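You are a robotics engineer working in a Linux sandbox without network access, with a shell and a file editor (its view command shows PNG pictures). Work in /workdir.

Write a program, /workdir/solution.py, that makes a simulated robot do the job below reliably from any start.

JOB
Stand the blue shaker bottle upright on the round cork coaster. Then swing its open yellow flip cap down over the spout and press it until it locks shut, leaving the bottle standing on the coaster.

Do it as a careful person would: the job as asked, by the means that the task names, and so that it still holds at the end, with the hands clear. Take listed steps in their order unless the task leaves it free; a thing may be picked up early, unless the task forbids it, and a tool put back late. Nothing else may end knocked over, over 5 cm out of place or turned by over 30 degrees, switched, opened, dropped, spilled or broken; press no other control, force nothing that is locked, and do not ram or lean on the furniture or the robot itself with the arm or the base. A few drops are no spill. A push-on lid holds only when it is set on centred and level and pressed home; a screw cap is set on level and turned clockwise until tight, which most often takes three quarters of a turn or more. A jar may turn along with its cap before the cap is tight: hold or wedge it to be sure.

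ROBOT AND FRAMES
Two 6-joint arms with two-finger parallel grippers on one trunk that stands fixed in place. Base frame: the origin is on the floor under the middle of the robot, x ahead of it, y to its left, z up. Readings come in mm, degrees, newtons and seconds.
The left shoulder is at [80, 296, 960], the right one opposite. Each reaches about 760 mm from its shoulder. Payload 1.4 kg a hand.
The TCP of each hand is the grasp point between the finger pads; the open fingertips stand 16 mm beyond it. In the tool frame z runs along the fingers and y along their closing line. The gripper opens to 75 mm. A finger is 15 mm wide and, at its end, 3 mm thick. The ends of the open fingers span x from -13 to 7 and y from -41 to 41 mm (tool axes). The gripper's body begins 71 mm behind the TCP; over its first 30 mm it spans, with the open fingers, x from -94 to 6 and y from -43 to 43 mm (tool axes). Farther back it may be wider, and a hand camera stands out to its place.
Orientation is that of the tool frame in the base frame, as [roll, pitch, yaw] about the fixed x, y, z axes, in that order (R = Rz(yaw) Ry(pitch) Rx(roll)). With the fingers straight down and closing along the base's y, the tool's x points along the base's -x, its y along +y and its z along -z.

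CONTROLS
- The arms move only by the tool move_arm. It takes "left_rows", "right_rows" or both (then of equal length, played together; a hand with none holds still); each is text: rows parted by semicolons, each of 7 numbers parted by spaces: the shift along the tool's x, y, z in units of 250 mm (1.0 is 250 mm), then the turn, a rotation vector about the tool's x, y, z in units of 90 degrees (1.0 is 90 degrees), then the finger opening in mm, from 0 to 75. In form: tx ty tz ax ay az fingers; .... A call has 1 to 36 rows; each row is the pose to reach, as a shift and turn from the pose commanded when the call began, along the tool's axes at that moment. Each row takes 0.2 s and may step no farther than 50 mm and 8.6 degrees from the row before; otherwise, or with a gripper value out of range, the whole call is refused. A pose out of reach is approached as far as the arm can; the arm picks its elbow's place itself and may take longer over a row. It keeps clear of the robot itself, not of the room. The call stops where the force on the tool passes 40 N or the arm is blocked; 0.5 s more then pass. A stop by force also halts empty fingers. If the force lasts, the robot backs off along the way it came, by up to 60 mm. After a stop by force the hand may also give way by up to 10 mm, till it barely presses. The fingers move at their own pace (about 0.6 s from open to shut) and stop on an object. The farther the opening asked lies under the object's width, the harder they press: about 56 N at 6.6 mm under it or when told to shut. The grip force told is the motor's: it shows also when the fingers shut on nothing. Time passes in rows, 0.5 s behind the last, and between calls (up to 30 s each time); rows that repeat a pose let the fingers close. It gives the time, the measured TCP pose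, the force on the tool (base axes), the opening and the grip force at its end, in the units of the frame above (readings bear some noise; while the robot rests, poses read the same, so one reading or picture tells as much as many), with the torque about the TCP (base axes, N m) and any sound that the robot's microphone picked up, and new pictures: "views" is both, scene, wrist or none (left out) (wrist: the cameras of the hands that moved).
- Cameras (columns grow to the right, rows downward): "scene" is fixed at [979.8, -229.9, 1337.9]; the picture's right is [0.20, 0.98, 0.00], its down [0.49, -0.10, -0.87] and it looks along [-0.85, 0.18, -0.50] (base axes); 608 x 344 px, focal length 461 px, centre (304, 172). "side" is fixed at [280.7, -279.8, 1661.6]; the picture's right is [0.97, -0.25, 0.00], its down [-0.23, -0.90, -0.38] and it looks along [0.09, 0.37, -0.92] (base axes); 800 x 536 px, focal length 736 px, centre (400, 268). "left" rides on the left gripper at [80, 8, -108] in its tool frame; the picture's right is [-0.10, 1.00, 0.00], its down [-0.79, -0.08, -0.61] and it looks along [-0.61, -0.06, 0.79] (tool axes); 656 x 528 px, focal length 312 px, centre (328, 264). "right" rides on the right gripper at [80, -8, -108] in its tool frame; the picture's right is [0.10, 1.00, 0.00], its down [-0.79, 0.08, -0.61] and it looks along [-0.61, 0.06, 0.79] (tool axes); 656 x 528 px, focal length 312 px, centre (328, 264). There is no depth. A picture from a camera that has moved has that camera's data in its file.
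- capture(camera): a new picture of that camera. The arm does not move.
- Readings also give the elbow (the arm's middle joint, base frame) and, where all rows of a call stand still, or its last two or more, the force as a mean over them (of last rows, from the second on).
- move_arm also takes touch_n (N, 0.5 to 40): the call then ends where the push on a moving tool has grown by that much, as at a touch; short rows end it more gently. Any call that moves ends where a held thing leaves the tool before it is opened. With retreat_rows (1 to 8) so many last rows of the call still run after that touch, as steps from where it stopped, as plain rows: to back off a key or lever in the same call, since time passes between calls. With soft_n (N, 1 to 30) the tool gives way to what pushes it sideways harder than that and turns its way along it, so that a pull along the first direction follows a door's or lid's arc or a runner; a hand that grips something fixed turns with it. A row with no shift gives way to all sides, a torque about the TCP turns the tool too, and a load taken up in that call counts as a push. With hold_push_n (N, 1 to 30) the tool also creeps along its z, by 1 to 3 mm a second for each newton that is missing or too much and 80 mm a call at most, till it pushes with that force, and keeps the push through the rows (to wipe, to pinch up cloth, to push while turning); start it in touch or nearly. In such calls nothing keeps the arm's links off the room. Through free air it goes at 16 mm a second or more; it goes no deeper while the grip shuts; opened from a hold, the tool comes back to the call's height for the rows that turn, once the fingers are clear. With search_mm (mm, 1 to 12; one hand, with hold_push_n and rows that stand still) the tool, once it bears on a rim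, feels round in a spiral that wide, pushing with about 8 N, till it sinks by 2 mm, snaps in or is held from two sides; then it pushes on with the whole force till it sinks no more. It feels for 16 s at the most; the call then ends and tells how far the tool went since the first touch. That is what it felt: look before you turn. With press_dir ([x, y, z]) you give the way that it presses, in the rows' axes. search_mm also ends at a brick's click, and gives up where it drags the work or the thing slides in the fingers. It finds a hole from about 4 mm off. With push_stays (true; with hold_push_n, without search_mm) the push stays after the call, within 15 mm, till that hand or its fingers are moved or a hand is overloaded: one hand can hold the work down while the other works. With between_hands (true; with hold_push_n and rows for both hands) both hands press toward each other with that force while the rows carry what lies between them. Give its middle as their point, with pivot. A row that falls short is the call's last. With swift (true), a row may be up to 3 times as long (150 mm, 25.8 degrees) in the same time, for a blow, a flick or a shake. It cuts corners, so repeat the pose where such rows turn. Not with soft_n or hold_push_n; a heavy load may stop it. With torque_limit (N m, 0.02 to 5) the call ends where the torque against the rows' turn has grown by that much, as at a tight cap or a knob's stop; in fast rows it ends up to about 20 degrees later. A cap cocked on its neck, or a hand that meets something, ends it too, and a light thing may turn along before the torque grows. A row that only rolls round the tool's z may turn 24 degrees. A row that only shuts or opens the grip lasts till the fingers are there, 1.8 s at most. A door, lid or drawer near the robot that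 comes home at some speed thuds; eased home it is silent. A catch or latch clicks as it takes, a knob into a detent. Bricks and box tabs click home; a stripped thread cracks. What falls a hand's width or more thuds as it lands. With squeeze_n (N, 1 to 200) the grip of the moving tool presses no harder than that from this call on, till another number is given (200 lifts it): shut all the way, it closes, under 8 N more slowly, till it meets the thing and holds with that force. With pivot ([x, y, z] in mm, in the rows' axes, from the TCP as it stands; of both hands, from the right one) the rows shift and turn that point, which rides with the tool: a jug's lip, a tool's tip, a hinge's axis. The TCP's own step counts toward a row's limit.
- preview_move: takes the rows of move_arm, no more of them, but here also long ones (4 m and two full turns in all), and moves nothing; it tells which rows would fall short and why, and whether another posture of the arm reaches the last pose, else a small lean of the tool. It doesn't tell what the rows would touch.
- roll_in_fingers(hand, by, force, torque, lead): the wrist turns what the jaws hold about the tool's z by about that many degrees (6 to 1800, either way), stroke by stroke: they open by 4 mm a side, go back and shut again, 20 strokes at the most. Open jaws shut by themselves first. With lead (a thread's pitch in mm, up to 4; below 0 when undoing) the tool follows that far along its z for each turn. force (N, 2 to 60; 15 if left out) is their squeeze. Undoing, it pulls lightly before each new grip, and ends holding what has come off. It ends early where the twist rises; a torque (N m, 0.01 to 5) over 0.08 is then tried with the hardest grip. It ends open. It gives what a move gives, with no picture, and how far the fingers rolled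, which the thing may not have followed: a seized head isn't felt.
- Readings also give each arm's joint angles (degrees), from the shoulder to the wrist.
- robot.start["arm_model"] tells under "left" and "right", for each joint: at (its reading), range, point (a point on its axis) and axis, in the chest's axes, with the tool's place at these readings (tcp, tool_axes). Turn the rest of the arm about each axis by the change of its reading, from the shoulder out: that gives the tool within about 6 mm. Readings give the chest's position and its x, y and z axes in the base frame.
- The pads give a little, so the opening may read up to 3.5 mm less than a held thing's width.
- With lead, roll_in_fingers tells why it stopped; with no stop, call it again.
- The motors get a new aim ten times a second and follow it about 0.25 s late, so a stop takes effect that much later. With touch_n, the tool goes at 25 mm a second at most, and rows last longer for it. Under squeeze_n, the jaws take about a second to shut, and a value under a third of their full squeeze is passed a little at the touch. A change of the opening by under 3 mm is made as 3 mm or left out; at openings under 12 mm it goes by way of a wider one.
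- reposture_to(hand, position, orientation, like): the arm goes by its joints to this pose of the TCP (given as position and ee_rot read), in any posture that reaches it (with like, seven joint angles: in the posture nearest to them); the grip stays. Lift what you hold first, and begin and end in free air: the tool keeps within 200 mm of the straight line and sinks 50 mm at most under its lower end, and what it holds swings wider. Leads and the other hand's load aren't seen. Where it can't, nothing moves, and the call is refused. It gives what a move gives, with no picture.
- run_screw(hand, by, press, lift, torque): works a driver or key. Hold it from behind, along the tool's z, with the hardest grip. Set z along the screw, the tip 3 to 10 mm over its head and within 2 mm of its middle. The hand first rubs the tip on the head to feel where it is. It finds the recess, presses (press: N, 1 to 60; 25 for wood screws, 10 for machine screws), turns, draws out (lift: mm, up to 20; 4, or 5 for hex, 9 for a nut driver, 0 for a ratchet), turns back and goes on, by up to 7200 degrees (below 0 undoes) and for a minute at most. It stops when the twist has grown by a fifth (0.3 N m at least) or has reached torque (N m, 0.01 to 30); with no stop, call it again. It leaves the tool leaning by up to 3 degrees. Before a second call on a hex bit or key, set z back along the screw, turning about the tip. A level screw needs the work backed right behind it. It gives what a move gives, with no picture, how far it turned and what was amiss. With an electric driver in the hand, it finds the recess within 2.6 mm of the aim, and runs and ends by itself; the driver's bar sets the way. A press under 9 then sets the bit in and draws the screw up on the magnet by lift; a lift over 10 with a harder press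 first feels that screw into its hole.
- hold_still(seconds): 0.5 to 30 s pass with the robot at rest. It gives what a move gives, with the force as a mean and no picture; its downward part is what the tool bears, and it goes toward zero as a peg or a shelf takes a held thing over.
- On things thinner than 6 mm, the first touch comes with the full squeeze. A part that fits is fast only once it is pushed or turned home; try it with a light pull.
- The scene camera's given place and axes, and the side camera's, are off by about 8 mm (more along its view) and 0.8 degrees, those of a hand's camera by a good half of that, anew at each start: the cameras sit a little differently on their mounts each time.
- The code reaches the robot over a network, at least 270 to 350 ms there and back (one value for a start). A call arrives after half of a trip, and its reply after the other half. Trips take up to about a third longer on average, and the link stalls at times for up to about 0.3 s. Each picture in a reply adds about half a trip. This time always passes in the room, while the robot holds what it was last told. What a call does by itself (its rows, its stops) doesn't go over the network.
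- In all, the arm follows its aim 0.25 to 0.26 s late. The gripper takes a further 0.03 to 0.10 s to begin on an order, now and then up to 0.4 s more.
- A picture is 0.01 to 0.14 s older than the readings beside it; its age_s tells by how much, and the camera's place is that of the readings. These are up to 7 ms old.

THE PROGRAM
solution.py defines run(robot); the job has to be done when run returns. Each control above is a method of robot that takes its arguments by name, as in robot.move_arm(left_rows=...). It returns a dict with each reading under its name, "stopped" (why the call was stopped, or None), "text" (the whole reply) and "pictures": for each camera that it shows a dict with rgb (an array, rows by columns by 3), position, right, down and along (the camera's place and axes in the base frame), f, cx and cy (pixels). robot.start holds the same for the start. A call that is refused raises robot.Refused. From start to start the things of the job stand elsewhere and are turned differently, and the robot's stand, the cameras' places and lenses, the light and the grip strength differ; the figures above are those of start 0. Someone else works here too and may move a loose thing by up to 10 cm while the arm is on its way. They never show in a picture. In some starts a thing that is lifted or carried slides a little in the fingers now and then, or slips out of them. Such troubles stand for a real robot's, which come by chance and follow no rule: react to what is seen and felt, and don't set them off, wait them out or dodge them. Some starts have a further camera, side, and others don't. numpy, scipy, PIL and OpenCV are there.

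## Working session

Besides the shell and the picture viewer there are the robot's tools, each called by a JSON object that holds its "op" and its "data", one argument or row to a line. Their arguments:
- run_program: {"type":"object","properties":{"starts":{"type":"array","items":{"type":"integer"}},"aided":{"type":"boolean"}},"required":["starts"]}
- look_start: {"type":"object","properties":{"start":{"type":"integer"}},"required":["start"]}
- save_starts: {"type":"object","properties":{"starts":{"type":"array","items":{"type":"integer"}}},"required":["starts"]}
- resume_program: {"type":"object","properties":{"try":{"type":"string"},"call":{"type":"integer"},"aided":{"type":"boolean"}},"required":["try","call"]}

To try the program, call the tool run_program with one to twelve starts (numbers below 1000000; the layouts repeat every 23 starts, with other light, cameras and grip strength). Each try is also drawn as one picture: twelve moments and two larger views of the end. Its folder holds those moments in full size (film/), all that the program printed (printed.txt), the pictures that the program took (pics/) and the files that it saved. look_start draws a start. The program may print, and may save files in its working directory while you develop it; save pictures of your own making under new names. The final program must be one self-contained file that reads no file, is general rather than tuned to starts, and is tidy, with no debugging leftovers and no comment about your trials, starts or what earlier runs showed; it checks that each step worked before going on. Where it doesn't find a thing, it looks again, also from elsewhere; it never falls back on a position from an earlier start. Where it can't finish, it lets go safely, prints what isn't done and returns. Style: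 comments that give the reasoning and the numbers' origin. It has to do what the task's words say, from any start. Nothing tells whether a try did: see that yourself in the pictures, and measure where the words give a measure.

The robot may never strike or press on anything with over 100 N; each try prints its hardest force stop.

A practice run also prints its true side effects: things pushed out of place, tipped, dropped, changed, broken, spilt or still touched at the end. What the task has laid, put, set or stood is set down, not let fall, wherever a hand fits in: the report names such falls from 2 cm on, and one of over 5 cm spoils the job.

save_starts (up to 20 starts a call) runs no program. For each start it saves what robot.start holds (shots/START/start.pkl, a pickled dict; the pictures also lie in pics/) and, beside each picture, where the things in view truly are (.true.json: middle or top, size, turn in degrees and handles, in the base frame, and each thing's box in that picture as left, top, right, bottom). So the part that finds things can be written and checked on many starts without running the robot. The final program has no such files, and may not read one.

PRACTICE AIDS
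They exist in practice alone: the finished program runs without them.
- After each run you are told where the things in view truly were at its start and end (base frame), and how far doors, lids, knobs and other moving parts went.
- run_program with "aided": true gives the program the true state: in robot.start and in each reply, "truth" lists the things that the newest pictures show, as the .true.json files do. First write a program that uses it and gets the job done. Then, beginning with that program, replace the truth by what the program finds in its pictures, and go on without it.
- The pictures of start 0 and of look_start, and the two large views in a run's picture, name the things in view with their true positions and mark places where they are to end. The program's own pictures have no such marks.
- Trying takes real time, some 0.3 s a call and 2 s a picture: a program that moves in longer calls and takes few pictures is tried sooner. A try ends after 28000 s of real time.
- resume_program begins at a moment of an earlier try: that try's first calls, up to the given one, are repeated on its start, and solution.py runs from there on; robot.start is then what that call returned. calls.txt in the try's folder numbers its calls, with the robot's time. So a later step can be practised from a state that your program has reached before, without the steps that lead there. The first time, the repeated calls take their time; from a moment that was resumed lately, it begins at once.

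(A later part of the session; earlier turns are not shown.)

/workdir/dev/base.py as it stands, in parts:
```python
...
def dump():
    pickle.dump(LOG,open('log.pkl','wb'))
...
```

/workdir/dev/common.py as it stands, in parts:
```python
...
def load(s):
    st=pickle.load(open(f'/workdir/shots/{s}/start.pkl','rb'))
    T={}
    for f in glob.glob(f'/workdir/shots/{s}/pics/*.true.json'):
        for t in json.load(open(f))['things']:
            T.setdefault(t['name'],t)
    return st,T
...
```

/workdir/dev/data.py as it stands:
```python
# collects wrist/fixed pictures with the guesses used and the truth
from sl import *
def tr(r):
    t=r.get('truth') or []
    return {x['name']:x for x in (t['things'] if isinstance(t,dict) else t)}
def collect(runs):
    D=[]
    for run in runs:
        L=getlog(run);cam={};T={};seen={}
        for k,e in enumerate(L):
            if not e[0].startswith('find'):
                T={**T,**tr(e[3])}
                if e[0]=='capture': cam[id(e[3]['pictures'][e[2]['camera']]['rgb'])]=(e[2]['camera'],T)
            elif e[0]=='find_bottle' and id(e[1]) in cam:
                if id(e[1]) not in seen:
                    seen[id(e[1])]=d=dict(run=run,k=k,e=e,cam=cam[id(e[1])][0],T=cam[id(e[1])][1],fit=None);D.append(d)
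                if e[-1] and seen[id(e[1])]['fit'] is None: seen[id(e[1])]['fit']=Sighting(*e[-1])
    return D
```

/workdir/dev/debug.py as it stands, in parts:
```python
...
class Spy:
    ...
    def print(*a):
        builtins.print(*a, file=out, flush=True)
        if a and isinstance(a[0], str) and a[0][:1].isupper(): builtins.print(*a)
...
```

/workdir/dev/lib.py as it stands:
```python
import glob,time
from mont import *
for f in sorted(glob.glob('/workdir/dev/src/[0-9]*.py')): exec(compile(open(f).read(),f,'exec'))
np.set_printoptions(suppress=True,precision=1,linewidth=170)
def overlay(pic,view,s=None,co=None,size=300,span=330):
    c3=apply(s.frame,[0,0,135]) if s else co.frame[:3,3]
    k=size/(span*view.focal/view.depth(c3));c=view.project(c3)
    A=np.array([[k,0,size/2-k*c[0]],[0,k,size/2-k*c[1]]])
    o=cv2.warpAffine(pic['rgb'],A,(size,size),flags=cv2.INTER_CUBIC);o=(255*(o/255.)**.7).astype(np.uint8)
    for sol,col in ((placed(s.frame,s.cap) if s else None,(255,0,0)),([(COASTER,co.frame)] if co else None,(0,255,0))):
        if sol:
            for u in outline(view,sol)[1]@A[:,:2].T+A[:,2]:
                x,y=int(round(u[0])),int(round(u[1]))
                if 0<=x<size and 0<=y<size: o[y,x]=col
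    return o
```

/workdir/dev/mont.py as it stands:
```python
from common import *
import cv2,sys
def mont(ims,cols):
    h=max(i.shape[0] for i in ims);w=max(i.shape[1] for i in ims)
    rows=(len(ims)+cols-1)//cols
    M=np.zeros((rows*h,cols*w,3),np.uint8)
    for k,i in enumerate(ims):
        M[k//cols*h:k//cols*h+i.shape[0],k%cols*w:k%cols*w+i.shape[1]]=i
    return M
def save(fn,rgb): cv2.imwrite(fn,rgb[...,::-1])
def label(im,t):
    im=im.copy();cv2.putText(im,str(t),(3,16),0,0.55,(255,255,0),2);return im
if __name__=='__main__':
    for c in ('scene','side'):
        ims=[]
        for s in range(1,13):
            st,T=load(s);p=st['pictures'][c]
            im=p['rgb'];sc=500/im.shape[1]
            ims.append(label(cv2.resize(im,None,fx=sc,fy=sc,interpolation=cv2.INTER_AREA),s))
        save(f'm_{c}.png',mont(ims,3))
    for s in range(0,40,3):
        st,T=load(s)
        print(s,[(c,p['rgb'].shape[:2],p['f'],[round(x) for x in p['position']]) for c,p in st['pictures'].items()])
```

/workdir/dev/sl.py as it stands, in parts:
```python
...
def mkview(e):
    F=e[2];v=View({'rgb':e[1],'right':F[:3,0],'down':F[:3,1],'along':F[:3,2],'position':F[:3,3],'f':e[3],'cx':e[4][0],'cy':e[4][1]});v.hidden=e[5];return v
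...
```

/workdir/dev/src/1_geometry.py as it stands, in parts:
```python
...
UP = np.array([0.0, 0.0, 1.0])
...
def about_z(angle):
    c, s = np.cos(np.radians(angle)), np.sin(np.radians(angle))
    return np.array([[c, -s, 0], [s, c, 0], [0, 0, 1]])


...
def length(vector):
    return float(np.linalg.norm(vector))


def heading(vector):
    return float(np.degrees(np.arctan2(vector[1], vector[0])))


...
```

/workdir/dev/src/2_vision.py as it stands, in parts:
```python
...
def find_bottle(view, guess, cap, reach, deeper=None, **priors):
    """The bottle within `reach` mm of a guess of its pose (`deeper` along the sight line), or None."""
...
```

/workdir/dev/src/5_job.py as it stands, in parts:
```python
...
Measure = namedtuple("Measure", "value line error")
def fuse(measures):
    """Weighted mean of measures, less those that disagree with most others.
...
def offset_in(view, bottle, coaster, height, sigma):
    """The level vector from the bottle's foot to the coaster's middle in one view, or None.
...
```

```bash
cd /workdir/dev && cat > t20.py <<'E'
# lean of the held bottle per camera
from data import *
from multiprocessing import Pool
import sys,os
runs=sorted(os.path.basename(d) for a in sys.argv[2:] for d in glob.glob(f'/workdir/runs/{a}*'))
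def one(run):
    L=pickle.load(open(f'/workdir/runs/{run}/log.pkl','rb'));T={};w=75;cam={};grp=0;seen=set();R=[]
    for k,e in enumerate(L):
        if not e[0].startswith('find'):
            T={**T,**tr(e[3])};w=e[3].get('right_gripper_width',w)
            if e[0]=='capture': cam[id(e[3]['pictures'][e[2]['camera']]['rgb'])]=e[2]['camera']
            else: grp=k
        elif e[0]=='find_bottle' and 19<w<26 and cam.get(id(e[1]),'right')!='right' and id(e[1]) not in seen:
            seen.add(id(e[1]));c=cam[id(e[1])];v=mkview(e);v.aim_error=4 if c=='left' else .8
            b=np.array(T['shaker bottle']['centre']);ax=np.array(T['shaker lid']['centre'])-b;ax/=length(ax);foot=b-84*ax;C=np.array(T['coaster']['centre'])-[0,0,3]
            h,sg=(22,6) if foot[2]-705>12 else (6,1);out=[]
            for ts in (3+v.aim_error,8):
                f=max((find_bottle(v,e[6][0],cap,*e[6][2:],tilt_sigma=ts,yaw_sigma=8) for cap in (120.,None)),key=merit)
                m=f and offset_in(v,f,C,h,sg)
                out.append(f and (f.frame[:3,2],f.edges,m and m.value))
            R.append(((run,grp),c,ax,e[6][0][:3,2],foot-v.eye,(C-foot)*[1,1,0],out))
    return R
pickle.dump(sum(Pool(2).map(one,runs,1),[]),open(sys.argv[1],'wb'))
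E
time OMP_NUM_THREADS=1 python3 t20.py l0.pkl 013 014 015 016 && cat > t21.py <<'E'
from lib import *
R=pickle.load(open('l0.pkl','rb'))
er=np.degrees([length((r[3]-r[2])[:2]) for r in R if r[1]=='left']);print('read lean error mean %.1f max %.1f'%(er.mean(),er.max()))
for i in (0,1):
    for c in ('scene','side','left'):
      for lo,hi in ((.55,.7),(.7,1)):
        A=np.array([np.r_[np.degrees((r[6][i][0]-r[2])@about_z(heading(r[4])))[:2]] for r in R if r[1]==c and r[6][i] and lo<r[6][i][1]<=hi])
        O=np.array([length(r[6][i][2]-r[5]) for r in R if r[1]==c and r[6][i] and lo<r[6][i][1]<=hi and r[6][i][2] is not None])
        print(i,c,lo,len(A),'along %.1f+-%.1f across %.1f+-%.1f'%(A[:,0].mean(),A[:,0].std(),A[:,1].mean(),A[:,1].std()),'offset err %.1f'%O.mean())
    for cams in (('scene','side','left'),('scene','left')):
        G={}
        for r in R:
            G.setdefault(r[0],[r[2],Measure(np.degrees(r[3]),UP,3.5)])
            if r[6][i] and r[1] in cams: G[r[0]].append(Measure(np.degrees(r[6][i][0]),r[4]*[1,1,0],{'left':3,'scene':1.5,'side':2.5}[r[1]]))
        er=np.array([[length((g[1].value-np.degrees(g[0]))[:2]),length((fuse(g[1:])-np.degrees(g[0]))[:2])] for g in G.values()])
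        print('  fused',len(cams),'mean',er.mean(0),'max',er.max(0),er[er[:,0]>4.5].tolist().__len__(),er[er[:,0]>4.5].round(1).tolist())
E
python3 t21.py
```

```text
read lean error mean 2.7 max 8.0
0 scene 0.55 14 along -0.9+-3.9 across -0.1+-1.6 offset err 11.1
0 scene 0.7 44 along -0.7+-1.3 across -0.0+-0.7 offset err 6.9
0 side 0.55 11 along -0.0+-1.5 across 0.1+-1.6 offset err 6.1
0 side 0.7 24 along -0.1+-1.2 across 0.0+-1.3 offset err 3.8
0 left 0.55 16 along -0.2+-2.4 across 0.4+-2.0 offset err 3.2
0 left 0.7 53 along 0.2+-1.7 across -0.0+-2.5 offset err 5.7
  fused 3 mean [2.7 1.8] max [8. 6.] 11 [[4.8, 0.8], [5.2, 1.2], [5.0, 0.8], [4.6, 3.6], [4.6, 1.8], [5.1, 3.2], [7.6, 2.6], [7.6, 2.9], [7.6, 2.9], [7.6, 6.0], [8.0, 5.5]]
  fused 2 mean [2.7 1.9] max [8. 6.] 11 [[4.8, 1.0], [5.2, 1.2], [5.0, 0.9], [4.6, 3.5], [4.6, 2.3], [5.1, 3.0], [7.6, 2.6], [7.6, 2.9], [7.6, 2.9], [7.6, 6.0], [8.0, 5.5]]
1 scene 0.55 14 along -1.1+-4.8 across -0.3+-1.3 offset err 12.4
1 scene 0.7 44 along -0.7+-1.3 across -0.0+-0.7 offset err 7.1
1 side 0.55 11 along 0.3+-1.7 across 0.2+-1.3 offset err 6.0
1 side 0.7 24 along 0.1+-1.2 across 0.0+-1.5 offset err 4.1
1 left 0.55 18 along -0.5+-2.4 across 0.8+-2.1 offset err 3.2
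1 left 0.7 51 along 0.2+-1.7 across -0.1+-2.5 offset err 5.9
  fused 3 mean [2.7 1.7] max [8.  6.2] 11 [[4.8, 0.8], [5.2, 1.2], [5.0, 0.8], [4.6, 3.2], [4.6, 1.8], [5.1, 3.1], [7.6, 2.5], [7.6, 2.9], [7.6, 2.9], [7.6, 6.2], [8.0, 6.1]]
  fused 2 mean [2.7 1.9] max [8.  6.2] 11 [[4.8, 0.9], [5.2, 1.2], [5.0, 0.9], [4.6, 3.5], [4.6, 2.3], [5.1, 3.0], [7.6, 2.5], [7.6, 2.9], [7.6, 2.9], [7.6, 6.2], [8.0, 6.1]]
real	2m38.576s
user	5m10.459s
sys	0m1.549s
```

```bash
cd /workdir/dev && cat > t22.py <<'E'
from lib import *
R=pickle.load(open('l0.pkl','rb'))
for cams in (('scene','side','left'),('scene','left')):
  for a,b,p in ((.8,.3,2),(.8,.2,2),(1,.2,1),(.6,.15,3)):
    G={}
    for r in R:
        G.setdefault(r[0],[r[2],Measure(np.degrees(r[3]),UP,3.5)])
        if r[6][0] and r[1] in cams: G[r[0]].append(Measure(np.degrees(r[6][0][0]),UP,(a+b*(4 if r[1]=='left' else .8))/r[6][0][1]**p))
    er=np.array([[length((g[1].value-np.degrees(g[0]))[:2]),length((fuse(g[1:])-np.degrees(g[0]))[:2])] for g in G.values()])
    print(len(cams),a,b,p,'mean',er.mean(0),'max',er.max(0),er[er[:,0]>6].round(1)[:,1].tolist())
E
python3 t22.py; sed -n '/def offset_from_outside/,/def sight/p;/def move_bottle/,/def sink_round/p;/def set_down/,/def release/p' src/5_job.py
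```

```text
3 0.8 0.3 2 mean [2.7 1.4] max [8.  5.9] [1.2, 1.6, 1.2, 5.9, 5.3]
3 0.8 0.2 2 mean [2.7 1.4] max [8.  5.5] [1.1, 1.5, 1.1, 5.5, 4.9]
3 1 0.2 1 mean [2.7 1.5] max [8.  5.7] [1.1, 1.7, 1.2, 5.7, 4.9]
3 0.6 0.15 3 mean [2.7 1.4] max [8.  5.1] [1.0, 1.3, 0.8, 5.1, 4.8]
2 0.8 0.3 2 mean [2.7 1.6] max [8.  5.9] [1.2, 1.6, 1.2, 5.9, 5.3]
2 0.8 0.2 2 mean [2.7 1.7] max [8.  5.5] [1.1, 1.5, 1.1, 5.5, 4.9]
2 1 0.2 1 mean [2.7 1.7] max [8.  5.7] [1.1, 1.7, 1.2, 5.7, 4.9]
2 0.6 0.15 3 mean [2.7 1.6] max [8.  5.1] [1.0, 1.3, 0.8, 5.1, 4.8]
    def offset_from_outside(self, height, sigma):
        """From the bottle's foot to the coaster, or None, while the hand is too close to see that low."""
        offsets = []
        for view in self.outside_views():
            reach = 20 + 1.5 * view.doubt(self.bottle[:3, 3])
            bottle = max((find_bottle(view, self.bottle, cap, reach, 25, tilt_sigma=3 + view.aim_error, yaw_sigma=8)
                          for cap in (self.cap, None)), key=merit)
            if bottle:
                offsets.append(offset_in(view, bottle, self.coaster, height, sigma))
        offsets = [offset for offset in offsets if offset]
        return fuse(offsets) * [1, 1, 0] if offsets else None

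    def sight(self, reach=20.0, **priors):
    def move_bottle(self):
        grip, _ = plan_carry(self.arm, self.bottle, self.cap, self.coaster)
        self.watcher.move(watch_pose(self.watcher, self.coaster))
        self.go(look_pose(*grip), opening=75.0)
        self.sight(60)
        grip, yaw = plan_carry(self.arm, self.bottle, self.cap, self.coaster)
        self.grasp(*grip)
        self.lift(shifted(self.bottle, UP * CARRY_HEIGHT))
        self.check_hang()
        for _ in range(3):
            self.carry(yaw)
            offset = self.offset_from_outside(CARRY_HEIGHT, 6)
            if offset is None or length(offset) < 45:
                break
            # More than the cameras' error: the coaster lies elsewhere now.
            self.coaster = np.r_[(self.bottle[:3, 3] + offset)[:2], self.coaster[2]]
            _, yaw = plan_carry(self.arm, self.bottle, self.cap, self.coaster, [grip])
        self.set_down(np.zeros(3) if offset is None else offset)
        self.release(*grip)

    def sink_round_spout(self, azimuth, tilt):
    def set_down(self, offset):
        """Stand the bottle `offset` from where it hangs; if that is off centre, lift it and correct."""
        target = shifted(upright(self.bottle), offset)
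        for tries_left in (2, 1, 0):
            self.lead(target, step=5, swing=1)
            self.lower(target)
            offset = self.offset_from_outside(COASTER_HEIGHT, 1) if tries_left else None
            if offset is None or length(offset) < WELL_CENTRED:
                return
            target = shifted(upright(self.bottle), offset + UP * 15)
            self.lift(shifted(self.bottle, UP * 15))

    def release(self, azimuth, tilt):
```

```bash
cd /workdir/dev && wc -l src/*.py debug.py && cat src/5_job.py
```

```text
  221 src/1_geometry.py
  435 src/2_vision.py
  120 src/3_arm.py
  150 src/4_plan.py
  403 src/5_job.py
   74 debug.py
 1403 total


# ------------------------------------------------------------------- the job

WORK_MIDDLE = np.array([500.0, 0.0, TABLE_GUESS])
LOOKOUTS = [WORK_MIDDLE + shift for shift in ([100, -250, 40], [100, 0, 40], [-80, 150, 40])]
SAFE_HEIGHT = BOTTLE_TOP + 30
ON_COASTER = 17.0   # the foot may be so far off centre and still stand wholly on the cork
READY_TO_CLOSE = 11.0  # leaves room for the few mm by which closing the cap shifts the bottle
WELL_CENTRED = 7.0  # aimed at before letting go
CAP_DOWN = 30.0     # below this angle the cap lies on the spout and only needs pressing
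CAP_SHUT = 8.0      # a locked cap is at 0; pictures tell its angle to about 4 degrees
PRESS_LIMIT = 32.0  # newtons as read, with friction; just under the arm's own stop

# One camera's measurement of a vector, with its sight line and its likely error in mm.
Measure = namedtuple("Measure", "value line error")


def fuse(measures):
    """Weighted mean of measures, less those that disagree with most others.

    A camera is far surer across its sight line than along it.
    """
    def agreeing(one):
        return [other for other in measures if length(other.value - one.value) < 3 * (other.error + one.error)]

    measures = max(map(agreeing, measures), key=lambda group: (len(group), -min(m.error for m in group)))
    weights = [(np.eye(3) - 0.9 * np.outer(line, line) / (line @ line)) / error ** 2
               for _, line, error in measures]
    return np.linalg.solve(sum(weights), sum(w @ m.value for w, m in zip(weights, measures)))


def place_in(view, sighting):
    place = sighting.frame[:3, 3]
    return Measure(place, place - view.eye, view.doubt(place))


def offset_in(view, bottle, coaster, height, sigma):
    """The level vector from the bottle's foot to the coaster's middle in one view, or None.

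    Both are seen by the same camera, so its own error drops out where they are close.
    The foot's height over the table, known to `sigma`, settles the coaster's distance.
    """
    foot, line = bottle.frame[:3, 3], coaster - view.eye
    guess = view.eye + line * (foot[2] - height - view.eye[2]) / line[2]
    found = find_coaster(view, pose(place=guess), 150, sigma, placed(bottle.frame, bottle.cap), 0.35)
    if not found:
        return None
    offset = (found.frame[:3, 3] - foot) * [1, 1, 0]
    pixels = 1 / (bottle.edges * min(found.edges, 1))  # a whole outline is fitted to about a pixel
    return Measure(offset, foot - view.eye,
                   pixels * view.depth(foot) / view.focal + np.radians(view.aim_error) * length(offset))


class Job:
    """What is known of the things, and the steps that work on them."""

    def __init__(self, robot):
        self.robot = robot
        self.arm, self.watcher = Arm(robot, "right"), Arm(robot, "left")
        self.fixed = [name for name in ("scene", "side") if name in robot.start["pictures"]]
        self.bottle, self.cap = None, CAP_OPEN
        self.coaster = None  # middle of its underside
        self.offset = None   # level vector from the bottle's foot to the coaster's middle
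        self.in_hand = None  # the bottle in the tool frame, while it is held

    # -------------------------------------------------------------- looking

    def outside_views(self):
        """Pictures from all cameras but the working hand's."""
        views = [View(self.robot.capture(camera=name)["pictures"][name]) for name in self.fixed]
        return views + [self.watcher.look()]

    def bottle_in(self, view):
        """The bottle near where it was last seen, or else anywhere on the table."""
        found = None
        if self.bottle is not None:
            found = find_bottle(view, upright(self.bottle), self.cap, 20 + 1.5 * view.doubt(self.bottle[:3, 3]),
                                tilt_sigma=2 + view.aim_error, yaw_sigma=8)
        for cap in (CAP_OPEN, 5.0) if self.cap > 60 else (5.0, CAP_OPEN):
            if not sure(found):
                found = max(found, spot_bottle(view, TABLE_GUESS, cap), key=merit)
        return found

    def look_round(self):
        """Find both things afresh in all cameras; tells whether both were seen."""
        bottles, feet, coasters, offsets = [], [], [], []
        for view in self.outside_views() + [self.arm.look()]:
            bottle = self.bottle_in(view)
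            coaster = find_coaster(view, pose(place=WORK_MIDDLE), 450, view.doubt(WORK_MIDDLE) / 2,
                                   placed(bottle.frame, bottle.cap) if bottle else (), 0.4)
            if bottle:
                bottles.append(bottle)
                feet.append(place_in(view, bottle))
            if coaster:
                coasters.append(place_in(view, coaster))
            if bottle and coaster:
                offsets.append(offset_in(view, bottle, coaster.frame[:3, 3], COASTER_HEIGHT, 1))
        if not bottles or not coasters:
            return False
        best = max(bottles, key=merit)
        self.bottle, self.cap = pose(upright(best.frame)[:3, :3], fuse(feet)), best.cap
        self.coaster = fuse(coasters)
        offsets = [offset for offset in offsets if offset]
        self.offset = (fuse(offsets) if offsets else self.coaster - self.bottle[:3, 3]) * [1, 1, 0]
        return True

    def survey(self):
        """Look for both things, if need be from other places too."""
        if self.look_round():
            return
        for place in LOOKOUTS:
            self.stand_back(place)
            if self.look_round():
                return
        raise Mishap("the upright bottle or the coaster is not to be seen")

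    def offset_from_outside(self, height, sigma):
        """From the bottle's foot to the coaster, or None, while the hand is too close to see that low."""
        offsets = []
        for view in self.outside_views():
            reach = 20 + 1.5 * view.doubt(self.bottle[:3, 3])
            bottle = max((find_bottle(view, self.bottle, cap, reach, 25, tilt_sigma=3 + view.aim_error, yaw_sigma=8)
                          for cap in (self.cap, None)), key=merit)
            if bottle:
                offsets.append(offset_in(view, bottle, self.coaster, height, sigma))
        offsets = [offset for offset in offsets if offset]
        return fuse(offsets) * [1, 1, 0] if offsets else None

    def sight(self, reach=20.0, **priors):
        """Refit the bottle in the working hand's camera; returns how far it was from the guess."""
        view = self.arm.look()
        found = find_bottle(view, self.bottle, self.cap, reach, yaw_sigma=5, **priors)
        if not sure(found):
            elsewhere = find_bottle(view, self.bottle, self.cap, 130, **priors)
            if merit(elsewhere) > merit(found) + 0.05:
                found = elsewhere
        if not found:
            raise Mishap("the bottle is not where it was")
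        moved = length(apply(found.frame, HINGE) - apply(self.bottle, HINGE))
        self.bottle, self.cap = found.frame, found.cap
        return moved

    def confirm(self, **priors):
        # The arm's own error changes by less than this from one look to the next.
        if self.sight(**priors) > 18:
            raise Mishap("the bottle has moved")

    # --------------------------------------------------------------- moving

    def go(self, *tools, **options):
        """Move through poses given in the bottle's frame."""
        stopped = self.arm.move(*[self.bottle @ tool for tool in tools], **options)
        if stopped:
            raise Mishap(f"the arm was stopped: {stopped}")

    def tip_error(self, tool):
        """From the fingertips to where a pose would have them, in the bottle's frame."""
        return apply(tool, FINGER_TIP) - apply(inverse(self.bottle) @ self.arm.tool, FINGER_TIP)

    def prepare(self):
        """Raise both hands over the bottle's top; the left one then watches from near its shoulder."""
        for arm in (self.arm, self.watcher):
            arm.calibrate(self.robot.start["pictures"][arm.hand])
            # Back toward the shoulder first, so as not to rise into whatever stands ahead.
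            back = np.r_[(arm.base - arm.tool[:3, 3])[:2], 0]
            back *= 60 / length(back)
            arm.move(shifted(arm.tool, back), shifted(arm.tool, back + UP * 120))
        self.watcher.move(watch_pose(self.watcher, WORK_MIDDLE))

    def stand_back(self, place):
        self.arm.move(overlook_pose(self.arm, place), opening=75.0, step=20, swing=5)

    # ------------------------------------------------------ onto the coaster

    def move_bottle(self):
        grip, _ = plan_carry(self.arm, self.bottle, self.cap, self.coaster)
        self.watcher.move(watch_pose(self.watcher, self.coaster))
        self.go(look_pose(*grip), opening=75.0)
        self.sight(60)
        grip, yaw = plan_carry(self.arm, self.bottle, self.cap, self.coaster)
        self.grasp(*grip)
        self.lift(shifted(self.bottle, UP * CARRY_HEIGHT))
        self.check_hang()
        for _ in range(3):
            self.carry(yaw)
            offset = self.offset_from_outside(CARRY_HEIGHT, 6)
            if offset is None or length(offset) < 45:
                break
            # More than the cameras' error: the coaster lies elsewhere now.
            self.coaster = np.r_[(self.bottle[:3, 3] + offset)[:2], self.coaster[2]]
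            _, yaw = plan_carry(self.arm, self.bottle, self.cap, self.coaster, [grip])
        self.set_down(np.zeros(3) if offset is None else offset)
        self.release(*grip)

    def sink_round_spout(self, azimuth, tilt):
        """Bring the open fingertips down to the lid; tells whether the spout is then between the pads.

        The way leads straight down from well above, with a look and a correction after each
        step: joints that keep their direction follow closely, while a reversal is partly
        lost in friction. No correction is made on the lid, where it would rock the bottle.
        """
        grip = grip_pose(azimuth, tilt)
        self.go(shifted(grip, UP * 2 * HOVER), step=8, swing=2)
        self.confirm()
        for height in (HOVER, HOVER - 3, HOVER - 5):
            self.go(shifted(grip, UP * height), step=5, swing=2)
            self.confirm()
            if length(self.tip_error(grip)[:2]) < 4.5:
                break
        for _ in range(4):
            self.go(shifted(grip, -UP * 1.5), step=3, swing=1)
            self.confirm()
            along, across, up = self.tip_error(grip) @ about_z(azimuth)
            if up > -2.5:
                break
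        # Within these bounds, at least 4 mm of the spout's height lie between the pads.
        return up > -4 and abs(along) < 4 and abs(across) < 6.5

    def grasp(self, azimuth, tilt):
        self.go(look_pose(azimuth, tilt), approach(azimuth, tilt)[0], opening=APPROACH_OPENING, step=15, swing=4)
        self.confirm()
        if not any(self.sink_round_spout(azimuth, tilt) for _ in range(3)):
            raise Mishap("the fingers do not get round the spout")
        self.arm.set_fingers(0)
        self.confirm()
        self.in_hand = inverse(self.arm.tool) @ self.bottle
        self.check_hold()

    def holds(self):
        return abs(self.arm.width - (2 * SPOUT_RADIUS - 2)) < 3.5  # the pads give about 2 mm

    def check_hold(self):
        if not self.holds():
            raise Mishap("the spout is not in the fingers")

    def check_hang(self):
        """See how the bottle hangs now, since it may have slid in the fingers."""
        found = find_bottle(self.arm.look(), self.bottle, self.cap, 20, tilt_sigma=6, yaw_sigma=5)
        if found:
            self.bottle = found.frame
            self.in_hand = inverse(self.arm.tool) @ self.bottle

    def lead(self, *frames, **options):
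        """Move the held bottle through poses."""
        stopped = self.arm.move(*[frame @ inverse(self.in_hand) for frame in frames], **options)
        self.bottle = self.arm.tool @ self.in_hand
        if stopped:
            raise Mishap(f"the arm was stopped: {stopped}")
        self.check_hold()

    def lift(self, target):
        """The arm sags under the load, so the rest is asked for until the bottle is up."""
        for _ in range(6):
            self.lead(target, step=5, swing=1.5)
            if self.bottle[2, 3] > target[2, 3] - 4:
                return
        raise Mishap("the bottle does not come up")

    def carry(self, yaw):
        """Over to the coaster at the present height, in stages that each make up for the sag."""
        first = self.bottle
        last = pose(about_z(yaw), [*self.coaster[:2], first[2, 3]])
        stages = int(length(last[:3, 3] - first[:3, 3]) / 70) + 1
        for stage in range(1, stages + 1):
            self.lead(between(first, last, stage / stages), step=8, swing=3)
        self.check_hang()

    def lower(self, target):
        """Lower over a place until the bottle stands: the tool then no longer follows.

        Two stalled steps hand the weight over. Before the tool has begun to sink, friction
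        alone can swallow three.
        """
        first, stalls = self.bottle[2, 3], 0
        for _ in range(20):
            before = self.bottle[2, 3]
            self.lead(pose(target[:3, :3], [*target[:2, 3], before - 5]), step=2.5, swing=1)
            stalls = stalls + 1 if before - self.bottle[2, 3] < 1.2 else 0
            if stalls >= (2 if first - self.bottle[2, 3] > 5 else 5):
                return
        raise Mishap("the bottle does not come to stand")

    def set_down(self, offset):
        """Stand the bottle `offset` from where it hangs; if that is off centre, lift it and correct."""
        target = shifted(upright(self.bottle), offset)
        for tries_left in (2, 1, 0):
            self.lead(target, step=5, swing=1)
            self.lower(target)
            offset = self.offset_from_outside(COASTER_HEIGHT, 1) if tries_left else None
            if offset is None or length(offset) < WELL_CENTRED:
                return
            target = shifted(upright(self.bottle), offset + UP * 15)
            self.lift(shifted(self.bottle, UP * 15))

    def release(self, azimuth, tilt):
        self.arm.set_fingers(APPROACH_OPENING)
        self.in_hand = None
        self.go(shifted(grip_pose(azimuth, tilt), UP * 25), step=5)
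        self.go(shifted(approach(azimuth, tilt)[0], UP * 6), look_pose(azimuth, tilt), step=15, swing=4)

    # -------------------------------------------------------------- the cap

    def swing_cap(self):
        """Push the cap over with the shut fingertips until it lies on the spout."""
        _, azimuth, tilt = plan_swing(self.arm, self.bottle, self.cap)
        self.go(look_pose(azimuth, tilt), opening=0.0)
        self.sight(60)
        # Last chance to put the bottle right, should it have been moved: a shut cap hides the spout.
        offset = self.offset_from_outside(COASTER_HEIGHT, 1)
        if offset is not None and length(offset) > ON_COASTER + 8:
            raise Mishap("the bottle has left the coaster")
        path = swing_path(azimuth, tilt, self.cap)
        self.go(path[0], path[1], step=8, swing=3)
        self.confirm()
        for first in range(2, len(path), 3):
            self.go(*path[first:first + 3], step=4)
        self.go(shifted(backed(path[-1], 45), UP * 15), step=8)
        self.cap = 15.0
        self.confirm(cap_sigma=20)
        if self.cap > CAP_DOWN:
            raise Mishap("the cap has not come down")

    def press_cap(self):
        """Press straight down over the spout, step by step, until the catch clicks."""
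        azimuth, tilt = plan_press(self.arm, self.bottle)
        contact = press_pose(azimuth, tilt, self.cap)
        clear = shifted(backed(contact, 40), UP * 5)
        self.go(clear, opening=0.0, step=10, swing=4)
        self.sight(40)
        self.go(shifted(contact, UP * 10), step=5)
        self.confirm()
        # The target keeps its place over the table: a pressing arm would creep outward.
        target, clicks = self.bottle @ contact, self.arm.clicks
        for _ in range(30):
            target[2, 3] = self.arm.tool[2, 3] - 5
            stopped = self.arm.move(target, step=2.5, swing=1)
            if stopped or self.arm.clicks > clicks or self.arm.force[2] > PRESS_LIMIT:
                break
        # Ease off the same way, so that the bottle is not dragged.
        for _ in range(30):
            target[2, 3] = self.arm.tool[2, 3] + 8
            self.arm.move(target, step=4, swing=1)
            if self.tip_error(contact)[2] < 0:
                break
        self.go(clear, step=10)
        self.cap = 0.0 if self.arm.clicks else self.cap
        self.confirm(cap_sigma=20)

    def locked(self):
        return self.arm.clicks > 0 and self.cap < CAP_SHUT

    # ------------------------------------------------------------- the whole

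    def let_go(self):
        """Set down what is held and draw the hand out the way it came."""
        if self.in_hand is not None and self.holds():
            with suppress(Mishap):
                self.lower(upright(self.bottle))
            self.arm.set_fingers(APPROACH_OPENING)
        self.in_hand = None
        missing = TABLE_GUESS + SAFE_HEIGHT - self.arm.tool[2, 3]
        if missing > 15:
            raised = shifted(self.arm.tool, UP * 20)
            out = backed(raised, min(missing, 60))
            self.arm.move(raised, out, pose(out[:3, :3], [*out[:2, 3], TABLE_GUESS + SAFE_HEIGHT]), step=8)

    def left_to_do(self):
        """What the last survey found unfinished."""
        left = []
        if self.offset is None or length(self.offset) > ON_COASTER:
            left.append("the bottle does not stand on the coaster")
        if not self.locked():
            left.append("the cap is not locked")
        return left


def run(robot):
    job = Job(robot)
    job.prepare()
    placings = 0
    for _ in range(10):
        try:
            job.survey()
            if not job.left_to_do():
                print("Done: the bottle stands on the coaster and its cap is locked.")
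                return
            if job.cap > CAP_DOWN and length(job.offset) > (READY_TO_CLOSE if placings < 3 else ON_COASTER):
                job.move_bottle()
                placings += 1
            elif job.locked():
                break
            else:
                if job.cap > CAP_DOWN:
                    job.swing_cap()
                if not job.locked():
                    job.press_cap()
        except Mishap as mishap:
            print("Backing off:", mishap)
            job.let_go()
        if job.bottle is not None:
            job.stand_back(job.bottle[:3, 3])
    print("Not done:", " and ".join(job.left_to_do()))
```

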